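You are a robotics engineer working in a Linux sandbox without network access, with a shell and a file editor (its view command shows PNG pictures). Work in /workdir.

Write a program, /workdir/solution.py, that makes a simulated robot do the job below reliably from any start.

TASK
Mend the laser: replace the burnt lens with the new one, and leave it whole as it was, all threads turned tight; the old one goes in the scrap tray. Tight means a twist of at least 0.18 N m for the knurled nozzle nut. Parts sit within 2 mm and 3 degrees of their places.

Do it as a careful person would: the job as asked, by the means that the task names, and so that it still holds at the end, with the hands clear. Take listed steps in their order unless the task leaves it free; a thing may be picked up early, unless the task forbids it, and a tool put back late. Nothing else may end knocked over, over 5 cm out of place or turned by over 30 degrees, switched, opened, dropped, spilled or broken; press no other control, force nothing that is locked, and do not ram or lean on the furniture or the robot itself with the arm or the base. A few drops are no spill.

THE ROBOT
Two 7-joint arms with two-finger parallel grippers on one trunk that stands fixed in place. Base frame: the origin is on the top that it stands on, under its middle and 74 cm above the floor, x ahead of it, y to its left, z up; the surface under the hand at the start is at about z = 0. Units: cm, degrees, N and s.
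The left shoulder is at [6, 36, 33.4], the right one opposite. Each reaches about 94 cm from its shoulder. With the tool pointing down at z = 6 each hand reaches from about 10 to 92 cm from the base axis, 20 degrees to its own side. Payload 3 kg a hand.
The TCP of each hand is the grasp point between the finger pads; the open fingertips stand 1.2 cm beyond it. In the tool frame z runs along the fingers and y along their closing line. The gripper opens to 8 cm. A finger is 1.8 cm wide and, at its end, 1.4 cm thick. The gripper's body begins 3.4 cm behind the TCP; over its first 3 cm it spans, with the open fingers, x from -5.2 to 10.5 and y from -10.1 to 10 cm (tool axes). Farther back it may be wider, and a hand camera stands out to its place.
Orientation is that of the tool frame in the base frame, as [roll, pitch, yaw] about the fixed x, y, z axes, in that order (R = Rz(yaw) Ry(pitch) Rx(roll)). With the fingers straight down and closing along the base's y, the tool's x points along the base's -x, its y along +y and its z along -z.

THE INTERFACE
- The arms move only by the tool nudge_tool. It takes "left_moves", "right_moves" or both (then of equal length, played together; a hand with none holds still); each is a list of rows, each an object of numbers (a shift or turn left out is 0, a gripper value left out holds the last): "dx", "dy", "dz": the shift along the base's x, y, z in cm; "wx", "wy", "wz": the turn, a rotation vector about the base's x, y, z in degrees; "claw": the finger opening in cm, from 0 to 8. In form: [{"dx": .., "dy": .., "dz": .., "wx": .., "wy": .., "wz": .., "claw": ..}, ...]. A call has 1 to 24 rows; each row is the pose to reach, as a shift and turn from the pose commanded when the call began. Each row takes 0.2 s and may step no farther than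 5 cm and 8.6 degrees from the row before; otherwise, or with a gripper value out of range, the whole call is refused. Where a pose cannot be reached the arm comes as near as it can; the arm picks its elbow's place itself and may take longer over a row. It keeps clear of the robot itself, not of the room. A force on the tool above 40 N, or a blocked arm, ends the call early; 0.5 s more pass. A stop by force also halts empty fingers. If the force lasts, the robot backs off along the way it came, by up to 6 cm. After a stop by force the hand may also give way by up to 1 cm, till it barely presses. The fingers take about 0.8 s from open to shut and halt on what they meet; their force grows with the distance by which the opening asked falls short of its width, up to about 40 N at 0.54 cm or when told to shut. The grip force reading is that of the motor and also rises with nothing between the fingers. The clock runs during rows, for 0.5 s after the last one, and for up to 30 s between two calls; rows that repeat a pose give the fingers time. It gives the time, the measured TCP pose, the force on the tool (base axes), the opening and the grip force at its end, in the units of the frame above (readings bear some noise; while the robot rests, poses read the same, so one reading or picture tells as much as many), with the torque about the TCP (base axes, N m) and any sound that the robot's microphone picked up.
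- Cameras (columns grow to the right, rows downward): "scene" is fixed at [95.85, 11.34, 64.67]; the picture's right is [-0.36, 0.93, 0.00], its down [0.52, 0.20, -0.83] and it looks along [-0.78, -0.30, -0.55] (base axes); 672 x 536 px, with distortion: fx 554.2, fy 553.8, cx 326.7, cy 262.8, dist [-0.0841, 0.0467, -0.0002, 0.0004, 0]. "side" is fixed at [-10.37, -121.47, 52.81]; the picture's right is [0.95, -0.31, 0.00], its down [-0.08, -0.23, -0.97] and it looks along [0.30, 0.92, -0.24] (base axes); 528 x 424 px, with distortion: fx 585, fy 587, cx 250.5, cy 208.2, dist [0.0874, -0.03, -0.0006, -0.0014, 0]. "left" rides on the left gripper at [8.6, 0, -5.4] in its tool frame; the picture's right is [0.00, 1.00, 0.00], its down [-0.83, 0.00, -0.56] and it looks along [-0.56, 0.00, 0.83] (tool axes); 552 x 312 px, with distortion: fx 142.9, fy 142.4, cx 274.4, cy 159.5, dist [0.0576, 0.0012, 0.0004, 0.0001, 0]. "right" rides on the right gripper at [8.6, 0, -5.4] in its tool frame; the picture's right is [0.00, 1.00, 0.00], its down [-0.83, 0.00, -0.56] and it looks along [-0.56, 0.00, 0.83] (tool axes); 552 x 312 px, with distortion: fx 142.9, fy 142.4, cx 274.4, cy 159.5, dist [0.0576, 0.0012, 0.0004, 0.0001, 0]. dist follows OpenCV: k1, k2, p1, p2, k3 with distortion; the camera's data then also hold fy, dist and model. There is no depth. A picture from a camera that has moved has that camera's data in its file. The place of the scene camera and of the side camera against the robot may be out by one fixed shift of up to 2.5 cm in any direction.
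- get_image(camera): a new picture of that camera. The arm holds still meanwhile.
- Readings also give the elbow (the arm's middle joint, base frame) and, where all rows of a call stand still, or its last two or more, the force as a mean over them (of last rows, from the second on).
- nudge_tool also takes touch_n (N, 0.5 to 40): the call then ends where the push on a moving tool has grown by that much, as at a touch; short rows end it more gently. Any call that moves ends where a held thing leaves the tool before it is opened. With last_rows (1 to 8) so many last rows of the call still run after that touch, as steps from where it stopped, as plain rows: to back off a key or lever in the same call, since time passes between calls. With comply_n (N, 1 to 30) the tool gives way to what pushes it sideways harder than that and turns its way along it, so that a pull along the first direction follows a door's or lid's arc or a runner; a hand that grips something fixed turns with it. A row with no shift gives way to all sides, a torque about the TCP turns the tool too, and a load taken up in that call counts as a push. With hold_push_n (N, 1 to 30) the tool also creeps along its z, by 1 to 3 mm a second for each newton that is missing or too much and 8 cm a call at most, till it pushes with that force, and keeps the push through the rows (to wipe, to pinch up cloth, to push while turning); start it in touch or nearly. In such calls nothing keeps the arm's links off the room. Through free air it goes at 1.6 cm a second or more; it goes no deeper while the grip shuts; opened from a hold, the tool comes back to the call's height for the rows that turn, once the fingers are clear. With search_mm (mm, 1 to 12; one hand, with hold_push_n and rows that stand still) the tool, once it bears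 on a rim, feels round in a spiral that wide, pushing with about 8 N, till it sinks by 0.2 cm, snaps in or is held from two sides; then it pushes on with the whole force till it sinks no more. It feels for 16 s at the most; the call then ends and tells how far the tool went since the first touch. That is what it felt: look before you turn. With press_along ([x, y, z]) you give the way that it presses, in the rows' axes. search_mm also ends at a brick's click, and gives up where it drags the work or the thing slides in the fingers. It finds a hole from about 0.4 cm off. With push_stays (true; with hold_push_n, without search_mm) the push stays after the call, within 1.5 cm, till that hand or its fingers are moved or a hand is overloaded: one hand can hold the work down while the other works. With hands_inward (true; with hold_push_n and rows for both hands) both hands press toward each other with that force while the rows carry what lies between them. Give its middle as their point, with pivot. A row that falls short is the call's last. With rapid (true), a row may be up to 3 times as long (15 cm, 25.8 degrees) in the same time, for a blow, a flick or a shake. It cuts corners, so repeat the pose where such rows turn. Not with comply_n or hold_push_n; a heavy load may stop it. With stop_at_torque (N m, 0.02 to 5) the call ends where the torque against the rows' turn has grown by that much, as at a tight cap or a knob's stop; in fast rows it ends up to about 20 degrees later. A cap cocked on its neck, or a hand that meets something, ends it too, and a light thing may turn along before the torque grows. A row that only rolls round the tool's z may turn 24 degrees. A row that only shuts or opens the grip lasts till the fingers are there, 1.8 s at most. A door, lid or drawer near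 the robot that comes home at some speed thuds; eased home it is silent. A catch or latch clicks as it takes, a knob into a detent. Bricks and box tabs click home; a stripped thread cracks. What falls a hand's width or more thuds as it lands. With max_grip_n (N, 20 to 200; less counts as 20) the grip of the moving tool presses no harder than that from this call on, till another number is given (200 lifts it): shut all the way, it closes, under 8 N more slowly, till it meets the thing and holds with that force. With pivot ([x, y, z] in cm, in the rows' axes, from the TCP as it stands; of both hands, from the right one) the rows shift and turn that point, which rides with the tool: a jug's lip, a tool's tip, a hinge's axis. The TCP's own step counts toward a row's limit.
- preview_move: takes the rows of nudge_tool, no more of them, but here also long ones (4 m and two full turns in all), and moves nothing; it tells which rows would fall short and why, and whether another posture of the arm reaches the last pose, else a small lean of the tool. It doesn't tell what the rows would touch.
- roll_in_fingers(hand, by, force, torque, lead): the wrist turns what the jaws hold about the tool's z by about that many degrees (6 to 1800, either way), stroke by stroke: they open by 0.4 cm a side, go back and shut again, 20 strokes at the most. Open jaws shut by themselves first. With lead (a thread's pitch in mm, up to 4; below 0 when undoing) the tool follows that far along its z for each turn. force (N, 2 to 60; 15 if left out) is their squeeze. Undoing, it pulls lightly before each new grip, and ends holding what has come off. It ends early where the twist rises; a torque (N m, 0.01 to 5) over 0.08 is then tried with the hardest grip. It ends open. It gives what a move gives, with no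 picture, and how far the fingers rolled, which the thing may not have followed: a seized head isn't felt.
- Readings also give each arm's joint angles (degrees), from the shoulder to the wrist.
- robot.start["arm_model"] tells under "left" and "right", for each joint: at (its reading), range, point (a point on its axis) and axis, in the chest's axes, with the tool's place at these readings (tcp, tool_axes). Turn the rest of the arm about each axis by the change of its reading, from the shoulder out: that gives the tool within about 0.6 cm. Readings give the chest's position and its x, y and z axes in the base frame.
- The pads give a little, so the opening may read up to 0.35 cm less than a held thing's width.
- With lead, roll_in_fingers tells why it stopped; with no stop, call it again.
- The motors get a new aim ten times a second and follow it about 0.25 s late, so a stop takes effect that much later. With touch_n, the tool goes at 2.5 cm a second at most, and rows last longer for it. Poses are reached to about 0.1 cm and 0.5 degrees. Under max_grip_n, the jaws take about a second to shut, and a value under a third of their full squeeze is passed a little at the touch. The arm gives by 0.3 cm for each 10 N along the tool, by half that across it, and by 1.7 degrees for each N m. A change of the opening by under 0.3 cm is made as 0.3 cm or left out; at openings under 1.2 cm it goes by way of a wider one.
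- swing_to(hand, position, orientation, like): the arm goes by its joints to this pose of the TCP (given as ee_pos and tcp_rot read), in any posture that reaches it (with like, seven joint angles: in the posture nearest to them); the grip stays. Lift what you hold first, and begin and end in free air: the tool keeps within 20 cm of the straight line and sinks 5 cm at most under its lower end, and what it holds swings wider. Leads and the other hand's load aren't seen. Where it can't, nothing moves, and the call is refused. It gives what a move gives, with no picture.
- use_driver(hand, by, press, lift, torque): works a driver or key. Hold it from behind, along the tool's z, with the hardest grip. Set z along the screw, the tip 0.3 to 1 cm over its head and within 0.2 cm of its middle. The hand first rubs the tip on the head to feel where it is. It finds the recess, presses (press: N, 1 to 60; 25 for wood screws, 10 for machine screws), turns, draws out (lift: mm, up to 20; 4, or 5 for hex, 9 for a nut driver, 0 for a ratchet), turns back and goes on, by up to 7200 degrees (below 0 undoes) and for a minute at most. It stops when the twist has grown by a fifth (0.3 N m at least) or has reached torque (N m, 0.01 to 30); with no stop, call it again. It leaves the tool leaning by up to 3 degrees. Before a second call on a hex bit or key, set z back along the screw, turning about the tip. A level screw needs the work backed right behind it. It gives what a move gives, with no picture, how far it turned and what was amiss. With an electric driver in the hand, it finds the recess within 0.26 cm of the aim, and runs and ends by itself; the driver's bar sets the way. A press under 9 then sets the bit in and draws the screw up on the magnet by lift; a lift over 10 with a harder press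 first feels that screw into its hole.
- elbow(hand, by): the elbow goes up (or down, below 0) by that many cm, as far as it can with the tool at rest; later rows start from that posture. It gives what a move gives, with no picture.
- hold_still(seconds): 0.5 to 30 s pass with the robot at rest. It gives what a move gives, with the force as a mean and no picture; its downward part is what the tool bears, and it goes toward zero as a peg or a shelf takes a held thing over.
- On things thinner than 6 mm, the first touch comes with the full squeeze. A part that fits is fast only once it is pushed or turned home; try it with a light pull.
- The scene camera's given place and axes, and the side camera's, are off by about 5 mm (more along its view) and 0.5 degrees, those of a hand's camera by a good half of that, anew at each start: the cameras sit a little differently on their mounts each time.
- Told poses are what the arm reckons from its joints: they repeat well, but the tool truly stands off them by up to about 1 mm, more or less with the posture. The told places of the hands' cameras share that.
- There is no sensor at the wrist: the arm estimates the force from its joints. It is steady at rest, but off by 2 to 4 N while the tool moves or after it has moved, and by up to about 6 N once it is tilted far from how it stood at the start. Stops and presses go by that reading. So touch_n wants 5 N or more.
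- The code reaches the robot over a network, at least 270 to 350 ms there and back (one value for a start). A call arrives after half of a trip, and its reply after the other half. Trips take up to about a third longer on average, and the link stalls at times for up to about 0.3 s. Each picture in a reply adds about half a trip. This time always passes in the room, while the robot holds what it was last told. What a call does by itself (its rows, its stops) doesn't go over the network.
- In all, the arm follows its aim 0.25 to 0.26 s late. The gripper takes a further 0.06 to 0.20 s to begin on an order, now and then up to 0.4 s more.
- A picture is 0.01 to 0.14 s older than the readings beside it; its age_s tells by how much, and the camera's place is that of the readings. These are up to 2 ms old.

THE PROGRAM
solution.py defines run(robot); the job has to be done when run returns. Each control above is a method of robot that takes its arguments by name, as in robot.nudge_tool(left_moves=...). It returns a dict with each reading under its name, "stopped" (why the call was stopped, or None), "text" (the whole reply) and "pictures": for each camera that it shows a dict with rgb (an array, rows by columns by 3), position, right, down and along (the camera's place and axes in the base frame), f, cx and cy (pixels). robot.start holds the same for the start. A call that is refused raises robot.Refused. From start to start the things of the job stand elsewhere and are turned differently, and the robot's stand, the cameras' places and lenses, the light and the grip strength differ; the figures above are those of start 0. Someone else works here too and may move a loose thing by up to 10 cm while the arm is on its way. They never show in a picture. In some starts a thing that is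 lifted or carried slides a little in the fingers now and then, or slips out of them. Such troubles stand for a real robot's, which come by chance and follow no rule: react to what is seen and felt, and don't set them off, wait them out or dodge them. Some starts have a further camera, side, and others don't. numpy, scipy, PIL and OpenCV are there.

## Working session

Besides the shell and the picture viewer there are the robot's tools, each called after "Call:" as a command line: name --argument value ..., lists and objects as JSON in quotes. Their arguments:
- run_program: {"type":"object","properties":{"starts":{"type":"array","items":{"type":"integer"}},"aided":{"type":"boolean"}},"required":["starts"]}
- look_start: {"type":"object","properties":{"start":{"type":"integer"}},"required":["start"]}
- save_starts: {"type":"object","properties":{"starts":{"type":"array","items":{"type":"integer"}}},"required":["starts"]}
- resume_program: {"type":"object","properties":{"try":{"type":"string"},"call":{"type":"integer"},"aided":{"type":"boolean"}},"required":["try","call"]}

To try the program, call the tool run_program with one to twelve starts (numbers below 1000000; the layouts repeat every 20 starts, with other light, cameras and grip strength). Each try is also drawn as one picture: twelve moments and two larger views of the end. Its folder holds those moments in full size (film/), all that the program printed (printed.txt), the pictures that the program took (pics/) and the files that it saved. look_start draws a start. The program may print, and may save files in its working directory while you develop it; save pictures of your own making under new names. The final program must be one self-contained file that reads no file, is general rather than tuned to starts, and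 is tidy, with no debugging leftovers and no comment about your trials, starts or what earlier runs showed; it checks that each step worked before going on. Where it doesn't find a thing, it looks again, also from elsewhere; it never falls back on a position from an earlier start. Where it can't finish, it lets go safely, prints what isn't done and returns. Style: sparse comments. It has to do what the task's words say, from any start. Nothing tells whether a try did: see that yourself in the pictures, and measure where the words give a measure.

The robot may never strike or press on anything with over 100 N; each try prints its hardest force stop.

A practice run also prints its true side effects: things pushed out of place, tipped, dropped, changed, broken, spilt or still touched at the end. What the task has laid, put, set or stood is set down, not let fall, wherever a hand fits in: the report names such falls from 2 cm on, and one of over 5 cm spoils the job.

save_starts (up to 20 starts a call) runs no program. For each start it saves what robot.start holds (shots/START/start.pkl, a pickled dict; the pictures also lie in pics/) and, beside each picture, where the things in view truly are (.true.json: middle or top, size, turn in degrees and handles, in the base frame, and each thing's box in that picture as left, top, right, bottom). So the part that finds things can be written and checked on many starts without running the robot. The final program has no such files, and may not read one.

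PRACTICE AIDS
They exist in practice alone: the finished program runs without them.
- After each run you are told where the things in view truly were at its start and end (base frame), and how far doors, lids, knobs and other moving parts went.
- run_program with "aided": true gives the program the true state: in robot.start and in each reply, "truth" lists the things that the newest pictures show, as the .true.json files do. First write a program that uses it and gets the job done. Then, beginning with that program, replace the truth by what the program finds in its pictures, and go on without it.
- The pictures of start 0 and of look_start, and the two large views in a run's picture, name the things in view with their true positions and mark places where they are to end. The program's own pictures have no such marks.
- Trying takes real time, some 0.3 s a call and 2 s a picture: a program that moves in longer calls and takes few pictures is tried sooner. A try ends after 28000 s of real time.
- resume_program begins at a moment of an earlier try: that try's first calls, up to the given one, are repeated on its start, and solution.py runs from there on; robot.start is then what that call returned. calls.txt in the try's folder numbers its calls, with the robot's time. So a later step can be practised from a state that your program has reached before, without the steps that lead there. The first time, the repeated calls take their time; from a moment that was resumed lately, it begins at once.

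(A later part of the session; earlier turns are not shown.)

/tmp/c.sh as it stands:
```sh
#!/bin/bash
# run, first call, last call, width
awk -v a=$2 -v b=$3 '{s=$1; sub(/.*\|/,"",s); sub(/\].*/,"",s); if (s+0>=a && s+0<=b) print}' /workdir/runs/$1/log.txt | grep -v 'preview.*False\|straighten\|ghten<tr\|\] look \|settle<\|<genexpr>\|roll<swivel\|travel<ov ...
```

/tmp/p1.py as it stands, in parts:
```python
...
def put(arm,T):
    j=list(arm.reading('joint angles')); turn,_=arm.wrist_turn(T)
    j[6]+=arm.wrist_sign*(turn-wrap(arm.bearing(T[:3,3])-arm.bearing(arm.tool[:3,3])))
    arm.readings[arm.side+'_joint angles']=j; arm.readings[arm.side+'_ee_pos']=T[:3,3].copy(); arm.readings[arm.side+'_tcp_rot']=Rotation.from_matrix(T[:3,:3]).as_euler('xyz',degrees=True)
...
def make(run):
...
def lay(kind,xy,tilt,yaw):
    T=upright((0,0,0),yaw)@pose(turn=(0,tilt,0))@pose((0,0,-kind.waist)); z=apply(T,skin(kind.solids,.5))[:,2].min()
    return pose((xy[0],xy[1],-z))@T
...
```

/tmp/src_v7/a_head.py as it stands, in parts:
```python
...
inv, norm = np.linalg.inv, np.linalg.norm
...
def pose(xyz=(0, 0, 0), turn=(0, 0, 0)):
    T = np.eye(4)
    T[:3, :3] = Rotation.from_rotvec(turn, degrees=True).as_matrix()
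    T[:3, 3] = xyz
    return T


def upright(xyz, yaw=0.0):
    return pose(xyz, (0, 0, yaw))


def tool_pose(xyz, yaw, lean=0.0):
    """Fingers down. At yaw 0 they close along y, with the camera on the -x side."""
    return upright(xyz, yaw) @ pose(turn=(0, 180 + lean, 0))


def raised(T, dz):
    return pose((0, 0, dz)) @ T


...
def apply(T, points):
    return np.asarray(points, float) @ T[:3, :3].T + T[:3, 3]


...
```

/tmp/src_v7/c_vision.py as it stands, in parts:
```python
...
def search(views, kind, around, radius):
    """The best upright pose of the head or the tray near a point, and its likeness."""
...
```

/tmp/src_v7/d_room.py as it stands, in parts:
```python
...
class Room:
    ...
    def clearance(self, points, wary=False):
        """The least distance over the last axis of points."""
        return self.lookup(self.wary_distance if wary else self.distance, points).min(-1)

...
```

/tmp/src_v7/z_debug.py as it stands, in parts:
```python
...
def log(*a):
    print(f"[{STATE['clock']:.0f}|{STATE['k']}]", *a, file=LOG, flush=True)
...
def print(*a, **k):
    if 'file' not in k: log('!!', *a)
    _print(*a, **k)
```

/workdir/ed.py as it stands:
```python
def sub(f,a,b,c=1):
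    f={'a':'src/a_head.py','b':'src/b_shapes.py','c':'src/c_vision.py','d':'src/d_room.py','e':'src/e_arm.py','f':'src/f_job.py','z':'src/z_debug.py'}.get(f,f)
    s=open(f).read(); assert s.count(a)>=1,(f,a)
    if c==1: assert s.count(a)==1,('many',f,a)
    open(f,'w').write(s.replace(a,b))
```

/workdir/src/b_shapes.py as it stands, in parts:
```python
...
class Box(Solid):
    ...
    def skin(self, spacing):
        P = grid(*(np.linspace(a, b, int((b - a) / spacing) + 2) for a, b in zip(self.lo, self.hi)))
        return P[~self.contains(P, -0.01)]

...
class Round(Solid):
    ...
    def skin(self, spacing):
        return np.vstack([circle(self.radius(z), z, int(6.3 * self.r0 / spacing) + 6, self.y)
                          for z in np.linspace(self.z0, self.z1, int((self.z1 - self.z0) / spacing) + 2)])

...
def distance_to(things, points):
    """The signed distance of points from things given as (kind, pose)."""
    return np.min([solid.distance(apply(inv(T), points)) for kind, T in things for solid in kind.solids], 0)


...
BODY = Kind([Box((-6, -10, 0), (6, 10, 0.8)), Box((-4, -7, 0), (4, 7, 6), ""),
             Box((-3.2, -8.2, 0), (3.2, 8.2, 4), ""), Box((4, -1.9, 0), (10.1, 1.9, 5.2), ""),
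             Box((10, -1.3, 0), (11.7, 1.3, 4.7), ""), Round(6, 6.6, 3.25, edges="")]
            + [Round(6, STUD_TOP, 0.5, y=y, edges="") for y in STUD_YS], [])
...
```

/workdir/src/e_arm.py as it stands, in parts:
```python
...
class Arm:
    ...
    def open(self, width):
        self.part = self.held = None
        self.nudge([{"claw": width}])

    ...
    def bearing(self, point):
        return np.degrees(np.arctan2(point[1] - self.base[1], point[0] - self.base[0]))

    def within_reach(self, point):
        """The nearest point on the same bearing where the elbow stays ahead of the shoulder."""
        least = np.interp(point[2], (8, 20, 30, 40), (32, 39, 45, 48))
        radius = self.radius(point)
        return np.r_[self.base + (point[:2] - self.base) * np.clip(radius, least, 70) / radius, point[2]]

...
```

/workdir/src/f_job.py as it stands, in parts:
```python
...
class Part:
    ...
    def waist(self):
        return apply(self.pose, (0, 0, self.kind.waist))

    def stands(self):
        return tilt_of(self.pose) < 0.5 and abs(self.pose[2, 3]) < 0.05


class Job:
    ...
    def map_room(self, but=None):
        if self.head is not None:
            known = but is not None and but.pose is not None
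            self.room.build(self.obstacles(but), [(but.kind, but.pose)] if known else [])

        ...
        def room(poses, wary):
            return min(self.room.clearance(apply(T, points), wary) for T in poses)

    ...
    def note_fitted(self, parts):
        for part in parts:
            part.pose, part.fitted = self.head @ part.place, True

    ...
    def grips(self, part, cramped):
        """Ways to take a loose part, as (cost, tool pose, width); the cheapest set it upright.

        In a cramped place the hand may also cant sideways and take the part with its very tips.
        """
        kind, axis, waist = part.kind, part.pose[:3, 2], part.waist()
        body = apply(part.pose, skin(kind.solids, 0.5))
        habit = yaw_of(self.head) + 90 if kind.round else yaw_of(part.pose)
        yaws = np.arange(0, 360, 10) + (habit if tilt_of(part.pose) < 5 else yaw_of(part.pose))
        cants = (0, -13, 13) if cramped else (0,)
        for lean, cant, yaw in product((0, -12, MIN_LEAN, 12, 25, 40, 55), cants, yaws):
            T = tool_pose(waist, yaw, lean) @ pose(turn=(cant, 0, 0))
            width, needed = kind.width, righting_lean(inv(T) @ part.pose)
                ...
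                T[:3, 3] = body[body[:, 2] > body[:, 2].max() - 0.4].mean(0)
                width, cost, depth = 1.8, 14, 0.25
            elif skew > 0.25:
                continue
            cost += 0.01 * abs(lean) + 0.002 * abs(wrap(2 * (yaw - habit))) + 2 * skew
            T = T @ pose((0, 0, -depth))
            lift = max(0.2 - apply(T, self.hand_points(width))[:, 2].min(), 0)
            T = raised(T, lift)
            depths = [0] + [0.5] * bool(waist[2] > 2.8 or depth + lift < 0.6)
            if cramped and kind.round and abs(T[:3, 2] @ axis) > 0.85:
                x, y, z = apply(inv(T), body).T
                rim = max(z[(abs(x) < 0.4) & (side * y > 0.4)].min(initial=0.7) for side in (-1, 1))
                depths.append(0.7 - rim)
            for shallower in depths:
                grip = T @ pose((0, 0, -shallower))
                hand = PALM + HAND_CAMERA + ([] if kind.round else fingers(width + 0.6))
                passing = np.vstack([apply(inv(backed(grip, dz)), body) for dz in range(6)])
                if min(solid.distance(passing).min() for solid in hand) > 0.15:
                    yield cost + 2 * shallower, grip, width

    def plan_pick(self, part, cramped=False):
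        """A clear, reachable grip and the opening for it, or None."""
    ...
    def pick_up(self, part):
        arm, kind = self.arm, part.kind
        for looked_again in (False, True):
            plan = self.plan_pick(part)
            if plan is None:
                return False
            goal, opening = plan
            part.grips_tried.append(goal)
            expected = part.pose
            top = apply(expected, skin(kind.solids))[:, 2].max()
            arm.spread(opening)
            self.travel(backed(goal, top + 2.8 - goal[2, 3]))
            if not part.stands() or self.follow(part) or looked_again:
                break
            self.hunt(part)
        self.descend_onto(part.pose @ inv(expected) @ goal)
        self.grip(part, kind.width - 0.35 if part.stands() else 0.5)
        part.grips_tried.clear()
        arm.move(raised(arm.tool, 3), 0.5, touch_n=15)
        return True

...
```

Call:
run_program --starts '[804,805,806,807,808,809,810,811,813,817,824,832]' --aided true

```text
start 804: the program ran to its end; ended at 1030 s after 488 calls; force stops 0; side effects: none; picture: runs/048_start804/film.png
truly, at the start (base frame, cm): lens middle [4.7, -20.3, 1.0], turned 161.0 degrees; pressure ring middle [21.0, -11.0, 8.1], turned -90.0 degrees; gas nozzle middle [21.0, -11.0, 12.0], turned -90.0 degrees; knurled nozzle nut middle [21.0, -5.5, 10.6], turned -90.0 degrees; knurled nozzle nut middle [21.0, -16.5, 10.6], turned -90.0 degrees; burnt lens middle [21.0, -11.0, 6.9], turned -90.0 degrees; scrap tray top [21.0, 19.0, 0.4], turned -90.0 degrees; leaflet middle [52.7, 0.3, 13.3], turned -102.0 degrees
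truly, at the end (base frame, cm): lens middle [21.0, -10.9, 6.9], turned 81.0 degrees; pressure ring middle [21.0, -11.0, 8.1], turned -100.0 degrees; gas nozzle middle [20.9, -11.0, 12.0], turned -90.0 degrees; knurled nozzle nut middle [21.0, -5.5, 10.6], turned -13.0 degrees; knurled nozzle nut middle [21.0, -16.5, 10.6], turned 79.0 degrees; burnt lens middle [21.0, 19.0, 1.4], turned -44.0 degrees; scrap tray top [21.0, 19.0, 0.4], turned -90.0 degrees
The lens is replaced and the head is whole and tight.

start 805: the program ran to its end; ended at 876 s after 401 calls; force stops 0; side effects: none; picture: runs/048_start805/film.png
truly, at the start (base frame, cm): lens middle [26.5, -20.1, 1.0], turned 138.0 degrees; pressure ring middle [26.0, -1.0, 8.1], turned -90.0 degrees; gas nozzle middle [26.0, -1.0, 12.0], turned -90.0 degrees; knurled nozzle nut middle [26.0, 4.5, 10.6], turned -90.0 degrees; knurled nozzle nut middle [26.0, -6.5, 10.6], turned -90.0 degrees; burnt lens middle [26.0, -1.0, 6.9], turned -90.0 degrees; scrap tray top [26.0, 29.0, 0.4], turned -90.0 degrees; leaflet middle [55.1, -5.6, 13.3], turned -100.0 degrees; torch middle [63.0, 43.0, 2.2], turned -70.0 degrees; scrap tray middle [26.0, 29.0, 1.4], turned -90.0 degrees
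truly, at the end (base frame, cm): lens middle [26.0, -0.9, 6.9], turned -82.0 degrees; pressure ring middle [26.0, -1.0, 8.1], turned -84.0 degrees; gas nozzle middle [26.0, -1.0, 12.0], turned -90.0 degrees; knurled nozzle nut middle [26.0, 4.5, 10.6], turned 138.0 degrees; knurled nozzle nut middle [26.0, -6.5, 10.6], turned 4.0 degrees; burnt lens middle [26.0, 29.1, 1.4], turned -134.0 degrees; scrap tray top [26.0, 29.0, 0.4], turned -90.0 degrees
The lens is replaced and the head is whole and tight.

start 806: the program ran to its end; ended at 942 s after 435 calls; force stops 0; side effects: none; picture: runs/048_start806/film.png
truly, at the start (base frame, cm): lens middle [14.9, -9.1, 1.0], turned 19.0 degrees; gas nozzle middle [31.0, -11.0, 12.0], turned -90.0 degrees; knurled nozzle nut middle [31.0, -5.5, 10.6], turned -90.0 degrees; knurled nozzle nut middle [31.0, -16.5, 10.6], turned -90.0 degrees; burnt lens middle [31.0, -11.0, 6.9], turned -90.0 degrees; scrap tray top [31.0, 19.0, 0.4], turned -90.0 degrees; leaflet middle [57.0, -10.6, 13.3], turned -97.0 degrees
truly, at the end (base frame, cm): lens middle [31.0, -11.0, 6.9], turned -43.0 degrees; pressure ring middle [31.0, -10.9, 8.1], turned -90.0 degrees; gas nozzle middle [31.0, -10.9, 12.0], turned -89.0 degrees; knurled nozzle nut middle [31.0, -5.5, 10.6], turned 98.0 degrees; knurled nozzle nut middle [31.0, -16.5, 10.6], turned 95.0 degrees; burnt lens middle [31.0, 19.1, 1.4], turned -134.0 degrees; scrap tray top [31.0, 19.0, 0.4], turned -90.0 degrees
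Trying again: the new lens slipped.
The lens is replaced and the head is whole and tight.

start 807: the program ran to its end; ended at 928 s after 441 calls; force stops 0; side effects: none; picture: runs/048_start807/film.png
truly, at the start (base frame, cm): lens middle [21.5, -19.0, 1.0], turned -141.0 degrees; pressure ring middle [31.0, -1.0, 8.1], turned -90.0 degrees; gas nozzle middle [31.0, -1.0, 12.0], turned -90.0 degrees; knurled nozzle nut middle [31.0, 4.5, 10.6], turned -90.0 degrees; knurled nozzle nut middle [31.0, -6.5, 10.6], turned -90.0 degrees; burnt lens middle [31.0, -1.0, 6.9], turned -90.0 degrees; scrap tray top [31.0, 29.0, 0.4], turned -90.0 degrees; leaflet middle [56.2, -1.2, 13.3], turned -81.0 degrees
truly, at the end (base frame, cm): lens middle [31.0, -0.9, 6.9], turned -141.0 degrees; pressure ring middle [31.0, -0.9, 8.1], turned -74.0 degrees; gas nozzle middle [31.0, -1.0, 12.0], turned -90.0 degrees; knurled nozzle nut middle [31.0, 4.5, 10.6], turned 21.0 degrees; knurled nozzle nut middle [31.0, -6.5, 10.6], turned 75.0 degrees; burnt lens middle [31.0, 29.0, 1.4], turned -125.0 degrees; scrap tray top [31.0, 29.0, 0.4], turned -90.0 degrees
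Trying again: the burnt lens slipped.
The lens is replaced and the head is whole and tight.

start 808: the program ran to its end; ended at 857 s after 407 calls; force stops 0; side effects: none; picture: runs/048_start808/film.png
truly, at the start (base frame, cm): lens middle [23.0, -11.5, 1.0], turned -13.0 degrees; gas nozzle middle [31.0, 4.0, 12.0], turned -90.0 degrees; knurled nozzle nut middle [31.0, 9.5, 10.6], turned -90.0 degrees; knurled nozzle nut middle [31.0, -1.5, 10.6], turned -90.0 degrees; burnt lens middle [31.0, 4.0, 6.9], turned -90.0 degrees; scrap tray top [31.0, 34.0, 0.4], turned -90.0 degrees; leaflet middle [53.8, 4.0, 13.3], turned -84.0 degrees; scrap tray middle [31.0, 34.0, 1.4], turned -90.0 degrees; torch middle [68.0, 48.0, 2.2], turned -70.0 degrees
truly, at the end (base frame, cm): lens middle [31.0, 4.0, 6.9], turned -13.0 degrees; pressure ring middle [31.0, 4.0, 8.1], turned -109.0 degrees; gas nozzle middle [31.0, 4.0, 12.0], turned -90.0 degrees; knurled nozzle nut middle [31.0, 9.5, 10.6], turned -3.0 degrees; knurled nozzle nut middle [31.0, -1.5, 10.6], turned 50.0 degrees; burnt lens middle [30.9, 34.2, 1.4], turned -135.0 degrees; scrap tray top [31.0, 34.0, 0.4], turned -90.0 degrees
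Trying again: the fingers missed the gas nozzle.
The lens is replaced and the head is whole and tight.

start 809: the program ran to its end; ended at 896 s after 403 calls; force stops 0; side effects: none; picture: runs/048_start809/film.png
truly, at the start (base frame, cm): lens middle [35.2, -19.2, 1.0], turned -6.0 degrees; pressure ring middle [26.0, -6.0, 8.1], turned -90.0 degrees; gas nozzle middle [26.0, -6.0, 12.0], turned -90.0 degrees; knurled nozzle nut middle [26.0, -0.5, 10.6], turned -90.0 degrees; knurled nozzle nut middle [26.0, -11.5, 10.6], turned -90.0 degrees; burnt lens middle [26.0, -6.0, 6.9], turned -90.0 degrees; scrap tray top [26.0, 24.0, 0.4], turned -90.0 degrees; leaflet middle [53.1, 4.9, 13.3], turned -86.0 degrees; torch middle [63.0, 38.0, 2.2], turned -70.0 degrees
truly, at the end (base frame, cm): lens middle [26.0, -6.0, 6.9], turned 124.0 degrees; pressure ring middle [26.0, -5.9, 8.1], turned -82.0 degrees; gas nozzle middle [26.1, -6.0, 12.0], turned -90.0 degrees; knurled nozzle nut middle [26.0, -0.5, 10.6], turned 152.0 degrees; knurled nozzle nut middle [26.0, -11.5, 10.6], turned 79.0 degrees; burnt lens middle [25.9, 24.3, 1.4], turned -134.0 degrees; scrap tray top [26.0, 24.0, 0.4], turned -90.0 degrees
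The lens is replaced and the head is whole and tight.

start 810: the program ran to its end; ended at 637 s after 286 calls; force stops 0; side effects: none; picture: runs/048_start810/film.png
truly, at the start (base frame, cm): lens middle [29.7, -19.2, 1.0], turned 51.0 degrees; pressure ring middle [31.0, -1.0, 8.1], turned -90.0 degrees; gas nozzle middle [31.0, -1.0, 12.0], turned -90.0 degrees; knurled nozzle nut middle [31.0, 4.5, 10.6], turned -90.0 degrees; knurled nozzle nut middle [31.0, -6.5, 10.6], turned -90.0 degrees; burnt lens middle [31.0, -1.0, 6.9], turned -90.0 degrees; scrap tray top [31.0, 29.0, 0.4], turned -90.0 degrees; leaflet middle [62.7, -13.4, 13.3], turned -96.0 degrees; torch middle [68.0, 43.0, 2.2], turned -70.0 degrees; scrap tray middle [31.0, 29.0, 1.4], turned -90.0 degrees
truly, at the end (base frame, cm): lens middle [30.9, -1.0, 7.0], turned -153.0 degrees; pressure ring middle [39.1, 3.7, 1.0], turned -91.0 degrees; gas nozzle middle [18.1, -8.2, 3.0], turned -107.0 degrees; knurled nozzle nut middle [40.1, 14.0, 0.8], turned -9.0 degrees; knurled nozzle nut middle [40.2, -22.0, 0.8], turned 9.0 degrees; burnt lens middle [31.1, 29.0, 1.4], turned -134.0 degrees; scrap tray top [31.0, 29.0, 0.4], turned -90.0 degrees
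Trying again: the new lens slipped.
Trying again: the pressure ring slipped.
Stopped: there is no clear way to the pressure ring. Not done: fit the pressure ring; fit the gas nozzle; fit the nozzle nut; fit the nozzle nut; check the nuts

start 811: the program ran to its end; ended at 359 s after 145 calls; force stops 0; side effects: none; picture: runs/048_start811/film.png
truly, at the start (base frame, cm): lens middle [22.3, -29.3, 1.0], turned -81.0 degrees; gas nozzle middle [31.0, -6.0, 12.0], turned -90.0 degrees; knurled nozzle nut middle [31.0, -0.5, 10.6], turned -90.0 degrees; knurled nozzle nut middle [31.0, -11.5, 10.6], turned -90.0 degrees; burnt lens middle [31.0, -6.0, 6.9], turned -90.0 degrees; scrap tray top [31.0, 24.0, 0.4], turned -90.0 degrees; leaflet middle [61.6, -6.1, 13.3], turned -73.0 degrees; scrap tray middle [31.0, 24.0, 1.4], turned -90.0 degrees; torch middle [68.0, 38.0, 2.2], turned -70.0 degrees
truly, at the end (base frame, cm): lens middle [22.3, -29.3, 1.0], turned -81.0 degrees; pressure ring middle [31.0, -6.0, 8.1], turned -90.0 degrees; gas nozzle middle [31.0, -6.0, 12.0], turned -90.0 degrees; knurled nozzle nut middle [18.5, 20.9, 0.8], turned 179.0 degrees; knurled nozzle nut middle [34.1, -23.9, 0.8], turned -50.0 degrees; burnt lens middle [31.0, -6.0, 6.9], turned -90.0 degrees; scrap tray top [31.0, 24.0, 0.4], turned -90.0 degrees
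Trying again: the nozzle nut slipped.
Stopped: there is no clear way to the nozzle nut. Not done: take off the nozzle nut; take off the gas nozzle; take off the pressure ring; put the burnt lens in the scrap tray; fit the new lens; fit the pressure ring; fit the gas nozzle; fit the nozzle nut; fit the nozzle nut; check the nuts

start 813: the program ran to its end; ended at 1038 s after 515 calls; force stops 0; side effects: none; picture: runs/048_start813/film.png
truly, at the start (base frame, cm): lens middle [14.1, -0.5, 1.0], turned -116.0 degrees; pressure ring middle [26.0, 4.0, 8.1], turned -90.0 degrees; gas nozzle middle [26.0, 4.0, 12.0], turned -90.0 degrees; knurled nozzle nut middle [26.0, 9.5, 10.6], turned -90.0 degrees; knurled nozzle nut middle [26.0, -1.5, 10.6], turned -90.0 degrees; burnt lens middle [26.0, 4.0, 6.9], turned -90.0 degrees; scrap tray top [26.0, 34.0, 0.4], turned -90.0 degrees; leaflet middle [58.2, -5.2, 13.3], turned -101.0 degrees; torch middle [63.0, 48.0, 2.2], turned -70.0 degrees; scrap tray middle [26.0, 34.0, 1.4], turned -90.0 degrees
truly, at the end (base frame, cm): lens middle [26.0, 4.0, 6.9], turned -15.0 degrees; pressure ring middle [26.0, 4.1, 8.1], turned 50.0 degrees; gas nozzle middle [26.0, 4.0, 12.0], turned -89.0 degrees; knurled nozzle nut middle [26.0, 9.5, 10.6], turned -168.0 degrees; knurled nozzle nut middle [26.0, -1.5, 10.6], turned 43.0 degrees; burnt lens middle [26.0, 34.2, 1.4], turned -129.0 degrees; scrap tray top [26.0, 34.0, 0.4], turned -90.0 degrees
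Trying again: the nozzle nut slipped.
Trying again: the nozzle nut slipped.
The lens is replaced and the head is whole and tight.

start 817: the program ran to its end; ended at 923 s after 419 calls; force stops 0; side effects: none; picture: runs/048_start817/film.png
truly, at the start (base frame, cm): lens middle [18.3, -18.7, 1.0], turned -42.0 degrees; pressure ring middle [26.0, -1.0, 8.1], turned -90.0 degrees; gas nozzle middle [26.0, -1.0, 12.0], turned -90.0 degrees; knurled nozzle nut middle [26.0, 4.5, 10.6], turned -90.0 degrees; knurled nozzle nut middle [26.0, -6.5, 10.6], turned -90.0 degrees; burnt lens middle [26.0, -1.0, 6.9], turned -90.0 degrees; scrap tray top [26.0, 29.0, 0.4], turned -90.0 degrees; leaflet middle [48.6, -4.3, 13.3], turned -71.0 degrees; torch middle [63.0, 43.0, 2.2], turned -70.0 degrees
truly, at the end (base frame, cm): lens middle [26.0, -1.0, 6.9], turned -52.0 degrees; pressure ring middle [25.9, -1.0, 8.1], turned 30.0 degrees; gas nozzle middle [25.9, -1.0, 12.0], turned -90.0 degrees; knurled nozzle nut middle [26.0, 4.5, 10.6], turned -40.0 degrees; knurled nozzle nut middle [26.0, -6.5, 10.6], turned 90.0 degrees; burnt lens middle [26.2, 29.0, 1.4], turned -135.0 degrees; scrap tray top [26.0, 29.0, 0.4], turned -90.0 degrees
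The lens is replaced and the head is whole and tight.

start 824: the program ran to its end; ended at 981 s after 460 calls; force stops 0; side effects: none; picture: runs/048_start824/film.png
truly, at the start (base frame, cm): lens middle [4.7, -20.3, 1.0], turned 161.0 degrees; pressure ring middle [21.0, -11.0, 8.1], turned -90.0 degrees; gas nozzle middle [21.0, -11.0, 12.0], turned -90.0 degrees; knurled nozzle nut middle [21.0, -5.5, 10.6], turned -90.0 degrees; knurled nozzle nut middle [21.0, -16.5, 10.6], turned -90.0 degrees; burnt lens middle [21.0, -11.0, 6.9], turned -90.0 degrees; scrap tray top [21.0, 19.0, 0.4], turned -90.0 degrees; leaflet middle [52.7, 0.3, 13.3], turned -102.0 degrees
truly, at the end (base frame, cm): lens middle [21.0, -11.0, 6.9], turned 101.0 degrees; pressure ring middle [21.0, -11.1, 8.1], turned -131.0 degrees; gas nozzle middle [21.0, -11.1, 12.0], turned -91.0 degrees; knurled nozzle nut middle [21.0, -5.5, 10.6], turned 89.0 degrees; knurled nozzle nut middle [21.0, -16.5, 10.6], turned 63.0 degrees; burnt lens middle [21.1, 19.0, 1.4], turned 1.0 degrees; scrap tray top [21.0, 19.0, 0.4], turned -90.0 degrees
The lens is replaced and the head is whole and tight.

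start 832: the program ran to its end; ended at 861 s after 405 calls; force stops 0; side effects: none; picture: runs/048_start832/film.png
truly, at the start (base frame, cm): lens middle [20.7, -4.7, 1.0], turned 71.0 degrees; pressure ring middle [31.0, -11.0, 8.1], turned -90.0 degrees; gas nozzle middle [31.0, -11.0, 12.0], turned -90.0 degrees; knurled nozzle nut middle [31.0, -5.5, 10.6], turned -90.0 degrees; knurled nozzle nut middle [31.0, -16.5, 10.6], turned -90.0 degrees; burnt lens middle [31.0, -11.0, 6.9], turned -90.0 degrees; scrap tray top [31.0, 19.0, 0.4], turned -90.0 degrees; leaflet middle [55.9, -4.2, 13.3], turned -89.0 degrees; torch middle [68.0, 33.0, 2.2], turned -70.0 degrees; scrap tray middle [31.0, 19.0, 1.4], turned -90.0 degrees
truly, at the end (base frame, cm): lens middle [31.0, -11.0, 6.9], turned -9.0 degrees; pressure ring middle [31.0, -10.9, 8.1], turned -90.0 degrees; gas nozzle middle [31.0, -11.0, 12.0], turned -90.0 degrees; knurled nozzle nut middle [31.0, -5.5, 10.6], turned -4.0 degrees; knurled nozzle nut middle [31.0, -16.5, 10.6], turned 5.0 degrees; burnt lens middle [31.1, 19.1, 1.4], turned -134.0 degrees; scrap tray top [31.0, 19.0, 0.4], turned -90.0 degrees
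The lens is replaced and the head is whole and tight.
```

```bash
cd /workdir && n=$(grep -m1 '!! Trying' runs/048_start811/log.txt | sed 's/.*|\([0-9]*\)\].*/\1/'); /tmp/c.sh 048_start811 $((n-4)) 400 150 | grep -v 'withdraw'; grep -c 'preview.*False' runs/048_start811/log.txt; grep '\] look' runs/048_start811/log.txt | tail -4 | cut -c1-60;  echo; n=$(grep '!! Trying' runs/048_start810/log.txt | tail -1 | sed 's/.*|\([0-9]*\)\].*/\1/'); /tmp/c.sh 048_start810 $((n-4)) 400 150 | grep -v 'withdraw'; grep -c 'preview.*False' runs/048_start810/log.txt;  grep '\] look' runs/048_start810/log.txt | tail -4 | cut -c1-60; echo; n=$(grep -m1 '!! Trying' runs/048_start808/log.txt | sed 's/.*|\([0-9]*\)\].*/\1/'); /tmp/c.sh 048_start808 $((n-7)) $((n+20)) 150
```

```text
[110] l stroke<unscrew<take_out [30.88 -0.54 12.18] yaw 41.6 tilt 0.1 F [0.7, 0.2, -0.5] w 2.45 
[111] l pulls_free<unscrew<take_out [30.88 -0.5 13.24] yaw 41.5 tilt 0.1 F [-0.1, 1.9, -2.9] w 2.45 
[112] l move<take_out<take [30.88 -0.48 14.93] yaw 41.5 tilt 0.1 F [-1.1, 1.0, -4.3] w 2.45 
[113] -> plan_spot nozzle nut True cpu 0.6
[114] l move<travel<park [33.95 9.87 12.78] yaw -78.7 tilt 0.1 F [0.3, -1.9, -0.5] w 0.0 row 17: the held thing left the tool 
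[114] !! Trying again: the nozzle nut slipped.
[114] == recover nozzle nut
[115] l open<recover<persist [33.95 9.87 12.77] yaw -78.7 tilt 0.1 F [0.1, -2.0, -0.6] w 3.19 
[116] l recover<persist<run [33.93 9.87 16.76] yaw -78.7 tilt 0.1 F [-1.1, 1.2, -1.7] w 3.19 
[116] == hunt nozzle nut
[124] l move<travel<close_views [37.79 1.29 22.48] yaw -77.7 tilt 0.3 F [-0.6, 1.2, 0.4] w 3.19 
[125] l move<travel<close_views [36.34 -2.55 14. ] yaw 23.4 tilt 0.2 F [-0.3, 0.3, 1.4] w 3.19 
[131] lying [38.43 -2.94 3. ] -> [37.24 -2.6 1.1 ] tilt 44 support 0.33
[131] lying [34.6 -1.78 8.07] -> [33.71 -2.07 7.93] tilt 61 support 0.47
[131] -> examine nozzle nut False [33.95 9.87 0. ] [([18.5, 20.9, 0.8], 179.0, 180), ([34.1, -23.9, 0.8], -50.0, 0)]
[133] l move<travel<close_views [36.05 -2.01 15.99] yaw -96.3 tilt 0.1 F [-1.5, -0.6, -1.5] w 3.19 
[134] l move<travel<close_views [35.9 -1.58 18. ] yaw 23.1 tilt 0.1 F [0.6, 0.9, -0.5] w 3.19 
[139] lying [34.49 -1.67 8.57] -> [34.77 -1.44 9.08] tilt 113 support 0.46
[139] lying [38.11 -3.01 3. ] -> [36.03 -2.82 1.28] tilt 90 support 0.59
[139] -> examine nozzle nut True [35.22 -2.84 1.28] [([18.5, 20.9, 0.8], 179.0, 180), ([34.1, -23.9, 0.8], -50.0, 0)]
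[139] == take nozzle nut
[139] -> plan_pick nozzle nut False cpu 2.0
[139] -> plan_pick nozzle nut False cpu 3.0
[141] -> plan_pick nozzle nut False cpu 2.3
[141] -> plan_pick nozzle nut False cpu 3.4
[141] !! Stopped: there is no clear way to the nozzle nut. Not done: take off the nozzle nut; take off the gas nozzle; take off the pressure ring; put
[142] r open<let_go<run [ 18.97 -82.05 37.99] yaw -74.1 tilt 0.3 F [0.8, 0.8, -0.3] w 8.0 
[143] r let_go<run<<module> [ 18.9 -82.02 41.99] yaw -74.1 tilt 0.3 F [1.2, -0.1, -0.5] w 8.0 
0
[312|131] look 19 look<close_views<examine lag [-0.03 -0.02 
[328|135] look 20 look<close_views<examine lag [-0.02 -0.   
[331|137] look 21 look<close_views<examine lag [ 0.02 -0.03 
[333|139] look 22 look<close_views<examine lag [-0.03 -0.04 

[259] l close<grip<pick_up [43.94 7.86 2.02] yaw -120.0 tilt 0.3 F [0.1, 0.1, 0.2] w 5.02 
[260] l move<pick_up<take [43.95 7.88 4.97] yaw -120.0 tilt 0.2 F [-0.5, -0.1, -1.8] w 5.02 
[261] l move<travel<install [43.92 7.93 13.99] yaw -119.9 tilt 0.2 F [0.3, -1.0, -1.9] w 5.02 
[262] l move<travel<install [35.79 1.5 13.96] yaw -100.2 tilt 0.1 F [0.6, 0.0, -0.2] w 0.0 row 4: the held thing left the tool 
[262] !! Trying again: the pressure ring slipped.
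[262] == recover pressure ring
[263] l open<recover<persist [35.79 1.5 13.95] yaw -100.2 tilt 0.1 F [0.8, -0.1, -0.3] w 5.83 
[264] l recover<persist<run [35.79 1.51 18.02] yaw -100.2 tilt 0.1 F [0.6, 0.2, -2.7] w 5.83 
[264] == hunt pressure ring
[272] l move<travel<close_views [37.33 2.43 20.32] yaw -76.9 tilt 0.2 F [-1.0, -0.3, 2.0] w 5.83 
[273] l move<travel<close_views [39.17 3.55 9.79] yaw 30.9 tilt 0.0 F [-0.4, -0.3, 0.8] w 5.83 
[279] lying [38.98 3.62 1.26] -> [38.93 3.61 0.98] tilt 7 support 0.91
[279] -> examine pressure ring True [38.82 3.6 0.14] [([39.1, 3.7, 1.0], -91.0, 6)]
[279] == take pressure ring
[279] -> plan_pick pressure ring False cpu 3.8
[279] -> plan_pick pressure ring False cpu 4.7
[281] -> plan_pick pressure ring False cpu 3.7
[281] -> plan_pick pressure ring False cpu 4.5
[281] !! Stopped: there is no clear way to the pressure ring. Not done: fit the pressure ring; fit the gas nozzle; fit the nozzle nut; fit the nozzle 
[282] r open<let_go<run [ 18.93 -81.95 38. ] yaw -74.1 tilt 0.2 F [0.0, -1.1, 0.2] w 6.62 
[283] r let_go<run<<module> [ 18.91 -81.97 41.99] yaw -74.1 tilt 0.2 F [-1.3, -1.1, 0.0] w 6.62 
0
[592|270] look 33 look<overviews<seek lag [ 0.   -0.01 -0.02
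[602|274] look 34 look<close_views<examine lag [-0.01 -0.01 
[604|276] look 35 look<close_views<examine lag [ 0.    0.02 
[608|279] look 36 look<close_views<examine lag [ 0.03 -0.03 

[223] r open<spread<pick_up [30.85 4.05 12.13] yaw 90.4 tilt 0.1 F [0.7, -0.8, 1.2] w 4.73 
[224] r move<travel<pick_up [18. 5.99 11.87] yaw 10.0 tilt 0.2 F [-0.7, -1.1, -0.6] w 4.73 
[225] r move<travel<pick_up [18.02 6.02 8.83] yaw 10.0 tilt 0.2 F [-1.3, -1.2, 0.8] w 4.73 
[226] -> follow gas nozzle True [18.02 6.01 0. ] [([18.2, 6.0, 3.0], -70.0, 0)]
[227] r move<descend_onto<pick_up [18.01 6.01 3.36] yaw 10.0 tilt 0.3 F [0.2, -0.7, 1.3] w 4.73 
[228] r move<descend_onto<pick_up [18.01 6.02 2.93] yaw 9.9 tilt 0.3 F [0.1, 0.5, 1.0] w 4.73 
[230] r close<grip<pick_up [18.03 5.99 2.91] yaw 9.9 tilt 0.2 F [-0.7, -1.9, 0.3] w 0.0 
[230] !! Trying again: the fingers missed the gas nozzle.
[230] == recover gas nozzle
[231] r open<recover<persist [18.03 5.99 2.9 ] yaw 9.9 tilt 0.2 F [-0.7, -1.9, 0.5] w 3.8 
[232] r recover<persist<run [18.06 5.92 6.92] yaw 9.9 tilt 0.2 F [-0.7, -0.5, -0.6] w 3.8 
[232] == hunt gas nozzle
[240] r move<travel<close_views [18.56 2.16 20.31] yaw 102.0 tilt 0.3 F [0.0, -1.5, 1.3] w 3.8 
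[241] r move<travel<close_views [18.43 -3.41 9.61] yaw -5.8 tilt 0.3 F [-0.7, 0.4, 1.2] w 3.8 
[249] lying [14.83 0.06 2.6 ] -> [14.85 0.06 3.02] tilt 0 support 0.95
[249] -> examine gas nozzle True [14.85 0.06 0. ] [([15.0, 0.0, 3.0], -71.0, 0)]
[249] == take gas nozzle
[250] -> plan_pick gas nozzle True cpu 3.5
```

```bash
cd /workdir && python3 - <<'E'
import re,glob,collections,numpy as np
T=collections.defaultdict(list);F=collections.defaultdict(list)
for f in sorted(glob.glob('runs/03[2-9]_*/log.txt')+glob.glob('runs/04*/log.txt')):
    pend=[]
    for l in open(f):
        m=re.search(r'lying .* -> \[(.*?)\] tilt (\d+) support ([0-9.]+)',l)
        if m: pend.append((np.array(m.group(1).split(),float),int(m.group(2)),float(m.group(3))))
        m=re.search(r'-> examine (.*?) (True|False) .*?(\[\(.*\)\])?\s*$',l)
        if m:
            tr=eval(m.group(3)) if m.group(3) else []
            for p,ti,s in pend:
                d=min([np.linalg.norm(p-t[0]) for t in tr]+[99])
                (T if d<1.0 else F)[m.group(1)].append(s)
            pend=[]
for k in T: print(k,'true',len(T[k]),sorted(T[k])[:14],'\n    false',len(F[k]),sorted(F[k])[::-1][:14])
E
cat /tmp/r2.py
```

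```text
new lens true 78 [0.66, 0.8, 0.81, 0.82, 0.83, 0.84, 0.84, 0.84, 0.85, 0.85, 0.85, 0.85, 0.86, 0.87] 
    false 0 []
nozzle nut true 66 [0.42, 0.42, 0.43, 0.45, 0.45, 0.54, 0.58, 0.61, 0.63, 0.68, 0.71, 0.72, 0.73, 0.74] 
    false 47 [0.8, 0.68, 0.61, 0.6, 0.59, 0.58, 0.58, 0.53, 0.51, 0.51, 0.49, 0.48, 0.47, 0.47]
pressure ring true 45 [0.23, 0.28, 0.37, 0.4, 0.51, 0.63, 0.64, 0.83, 0.83, 0.83, 0.84, 0.84, 0.84, 0.84] 
    false 14 [0.56, 0.49, 0.48, 0.37, 0.35, 0.32, 0.31, 0.26, 0.23, 0.19, 0.18, 0.17, 0.15, 0.13]
gas nozzle true 17 [0.54, 0.82, 0.91, 0.92, 0.92, 0.93, 0.93, 0.94, 0.94, 0.94, 0.95, 0.95, 0.95, 0.96] 
    false 6 [0.39, 0.34, 0.33, 0.29, 0.29, 0.26]
burnt lens true 15 [0.55, 0.56, 0.59, 0.6, 0.63, 0.65, 0.65, 0.67, 0.68, 0.68, 0.68, 0.7, 0.71, 0.73] 
    false 49 [0.59, 0.55, 0.54, 0.52, 0.51, 0.5, 0.49, 0.49, 0.46, 0.46, 0.43, 0.43, 0.43, 0.43]
import sys; args=sys.argv[1:]; exec(open('/tmp/r1.py').read().rsplit("if __name__",1)[0])
from multiprocessing import Pool
def one(run):
    rng=np.random.default_rng(int(run.split('start')[1])); job=make(run); out=[]; lens0=job.lens.pose
    for i in range(int(args[0])):
        part=[job.nuts[0],job.nuts[1],job.ring,job.nuts[0],job.lens][i%5]; job.note_fitted(job.parts[:5]); job.lens.pose=lens0
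        if part.kind is not NUT:
            job.plate.pose=upright((30,-60,0)); job.nuts[0].pose=upright((40,-60,0)); job.nuts[1].pose=upright((45,-60,0))
        tilt=rng.choice([0,0,44,90,180,180] if part.kind is NUT else [0,0,180] if part.kind is RING else [0]); part.pose=None; job.map_room(part)
        while True:
            xy=job.head[:2,3]+rng.uniform(-20,20,2); yaw=rng.uniform(0,360); T=lay(part.kind,xy,tilt,yaw); P=apply(T,skin(part.kind.solids,.5))
            if distance_to([(BODY,job.head)],P).min()<0: T=raised(T,.81); P=P+(0,0,.81); 
            d=distance_to([(BODY,job.head)],P).min()
            if T[2,3]>.5 and distance_to([(BODY,job.head)],np.array([[*xy,.7]]))[0]>0: 
                if abs(P[:,2].min()-.81)<.01: continue
            if 0<d<7 and job.room.clearance(P)>0 and norm(xy)>9: break
        part.pose,part.fitted=T,False; plan=None
        for cr,arm in product((False,True),job.arms):
            job.arm=arm; arm.part=None; put(arm,tool_pose(arm.within_reach(part.waist()+(0,0,12)),arm.bearing(part.waist())))
            plan=job.plan_pick(part,cr)
            if plan: break
        out.append((run,part.name,int(tilt),np.round(apply(inv(job.head),part.waist()),1),round(d,1),cr and plan and (round(righting_lean(inv(plan[0]))),round(np.degrees(plan[0][2,1])),round(plan[0][2,3],2)),plan is not None))
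    return out
if __name__=='__main__':
  with Pool(2) as p: res=sum(p.map(one,args[1:]),[])
  for r in res:
    if not r[-1] or r[-2]: print(*r)
  for nm in ('nozzle nut','pressure ring','new lens'): print(nm,np.mean([r[-1] for r in res if r[1]==nm]),len([r for r in res if r[1]==nm]))
```

```bash
cd /workdir && cat /tmp/r1.py | head -40
```

```text
import sys; sys.argv=['x']; exec(open('/tmp/p1.py').read().split("if __name__")[0])
np.set_printoptions(precision=2,suppress=True,linewidth=200)
def state(run,N):
    s=int(run.split('start')[1])%20; r=R(); r.start=pickle.load(open(f'/workdir/shots/{s}/start.pkl','rb')); job=Job(r)
    for n in range(1,N+1):
        d=pickle.load(open(f'/workdir/runs/{run}/v{n:03d}.pkl','rb'))
        cam=Camera(d['mount']); cam.error=np.array(d['error']); cam.table=d['table']; job.room.note(View(d['picture'],cam,d['opening']))
    job.head=d['head']
    for p,(T,f) in zip(job.parts,d['parts']): p.pose,p.fitted=T,f
    job.main=job.arm=job.arms[0]; return job
if __name__=='__main__':
    job=state('035_start306',24); nut=job.nuts[0]; print([ (p.name,p.pose[:3,3]) for p in job.parts])
    nut=[n for n in job.nuts if not n.fitted and n.pose[2,3]>-1 and n.pose[1,3]<0][-1]
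    nut.pose=lay(NUT,(44.97,-5.95),180,0); job.map_room(nut)
    print('leeway along x',[(x,round(float(job.room.lookup(job.room.leeway,np.array([[x,-6.,0]]))[0]),1)) for x in range(44,51)])
    put(job.arm,tool_pose((41,-2,10),150))
    res=[]
    for cost,T,width in job.grips(nut):
        way=[backed(T,dz) for dz in (0,1.5,3,5,8)]+[raised(T,3)]
        P=np.vstack([apply(w,HAND_SKIN) for w in way]); F=np.vstack([apply(w,skin(fingers(width+.6),.6)) for w in way])
        kn=distance_to(job.obstacles(nut),P).min(); al=job.room.clearance(P)
        res.append((min(al,job.room.clearance(F)),kn,al,job.room.clearance(F),distance_to(job.obstacles(nut),F).min(),yaw_of(T),righting_lean(inv(T)),T[2,3],job.awkwardness(T)))
    for r in sorted(res)[::-1][:12]: print(np.array(r))
```

```bash
cd /workdir && cp -r src /tmp/src_v8 && python3 - <<'E'
exec(open('ed.py').read())
sub('f','''        In a cramped place the hand may also cant sideways and take the part with its very tips.
''','''        In a cramped place the hand may also cant sideways, or take the part off its middle or by its rim.
''')
sub('f','''            depths = [0] + [0.5] * bool(waist[2] > 2.8 or depth + lift < 0.6)
            if cramped and kind.round and abs(T[:3, 2] @ axis) > 0.85:
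                x, y, z = apply(inv(T), body).T
                rim = max(z[(abs(x) < 0.4) & (side * y > 0.4)].min(initial=0.7) for side in (-1, 1))
                depths.append(0.7 - rim)
            for shallower in depths:
                grip = T @ pose((0, 0, -shallower))
''','''            depths, asides = [0] + [0.5] * bool(waist[2] > 2.8 or depth + lift < 0.6), [0]
            if cramped and kind.round and abs(T[:3, 2] @ axis) > 0.85:
                x, y, z = apply(inv(T), body).T
                rim = max(z[(abs(x) < 0.4) & (side * y > 0.4)].min(initial=0.7) for side in (-1, 1))
                depths.append(0.7 - rim)
                asides += [side * (0.6 + 0.19 * width) for side in (-1, 1) if not cant]
            for shallower, aside in product(depths, asides):
                grip = pose(aside * np.cross(T[:3, 1], axis)) @ T @ pose((0, 0, -shallower))
''')
sub('f','''                    yield cost + 2 * shallower, grip, width
''','''                    yield cost + 2 * shallower + abs(aside), grip, width
''')
sub('f','self.grip(part, kind.width - 0.35 if part.stands() else 0.5)','self.grip(part, kind.width - 0.6 if part.stands() else 0.5)')
E
cat > /tmp/s4.py <<'E'
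import sys; args=sys.argv[1:]; exec(open('/tmp/r1.py').read().rsplit("if __name__",1)[0])
from multiprocessing import Pool
def one(a):
    run,which=a; job=make(run); part={'ring':job.ring,'nut':job.nuts[0]}[which]; out=[]
    job.note_fitted(job.parts[:5])
    if which!='nut':
        job.plate.pose=upright((30,-60,0)); job.nuts[0].pose=upright((40,-60,0)); job.nuts[1].pose=upright((45,-60,0))
    step=1.5; res={}
    for x in np.arange(-9,16.6,step):
        for y in np.arange(0,13.6,step):
            T=lay(part.kind,job.head[:2,3]+(x,y),0,0); P=apply(T,skin(part.kind.solids,.5))
            if distance_to([(BODY,job.head)],P).min()<0: T=raised(T,.81); P=P+(0,0,.81)
            d=distance_to([(BODY,job.head)],P).min(); d2=distance_to([(BODY,job.head)],P+(0,0,.9)).min()
            if d<0 or d2>3 : continue
            part.pose=None; job.map_room(part)
            if job.room.clearance(P+(0,0,.1))<-.3: continue
            part.pose,part.fitted=T,False; plan=None
            for arm in job.arms:
                job.arm=arm; arm.part=None; put(arm,tool_pose(arm.within_reach(part.waist()+(0,0,12)),arm.bearing(part.waist())))
                plan=job.plan_pick(part)
                if plan: break
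            res[x,y]='X' if plan is None else 'a' if norm(np.cross(apply(inv(plan[0]),part.waist()),(0,0,1)))>0.9 else 'o'
    return [f'{run} {which}'.ljust(26)]+['%5.1f '%x+' '.join(res.get((x,y),'.') for y in np.arange(0,13.6,step))+' ' for x in np.arange(16.5,-9.1,-step)]
if __name__=='__main__':
  with Pool(2) as p: res=p.map(one,[(r,w) for r in args for w in ('ring','nut')],1)
  for rows in zip(*res): print('  '.join(rows))
E
time OMP_NUM_THREADS=1 timeout 570 python3 /tmp/s4.py 048_start810
```

```text
048_start810 ring           048_start810 nut          
 16.5 o o o . . . . . . .    16.5 . . . . . . . . . . 
 15.0 o o o o . . . . . .    15.0 o o o . . . . . . . 
 13.5 . . o o o . . . . .    13.5 o o o o . . . . . . 
 12.0 . . . o o . . . . .    12.0 . . o o . . . . . . 
 10.5 . . . o o o o o o .    10.5 . . . o o . . . . . 
  9.0 . . . . o o o o o o     9.0 . . . o o o o o o . 
  7.5 . . . . o o o o o o     7.5 . . . o o o o o o o 
  6.0 . . . . . . o o o o     6.0 . . . a o o o o o o 
  4.5 . . . . . . . o o o     4.5 . . . . . . o o o o 
  3.0 . . . . . . . . o o     3.0 . . . . . . . o o o 
  1.5 . . . . . . . . o o     1.5 . . . . . . . o o o 
  0.0 . . . . . . . . o o     0.0 . . . . . . . a o o 
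 -1.5 . . . . . . . . o o    -1.5 . . . . . . . a o o 
 -3.0 . . . . . . . . o o    -3.0 . . . . . . . a o o 
 -4.5 . . . . . . . o o o    -4.5 . . . . . . a o o o 
 -6.0 . . . . . . o o o o    -6.0 o o o o o o o o o o 
 -7.5 o o o o o o o o o o    -7.5 o o o o o o o o o o 
 -9.0 o o o o o o o o o o    -9.0 o o o o o o o o o . 
real	1m44.496s
user	2m51.172s
sys	0m3.317s
```

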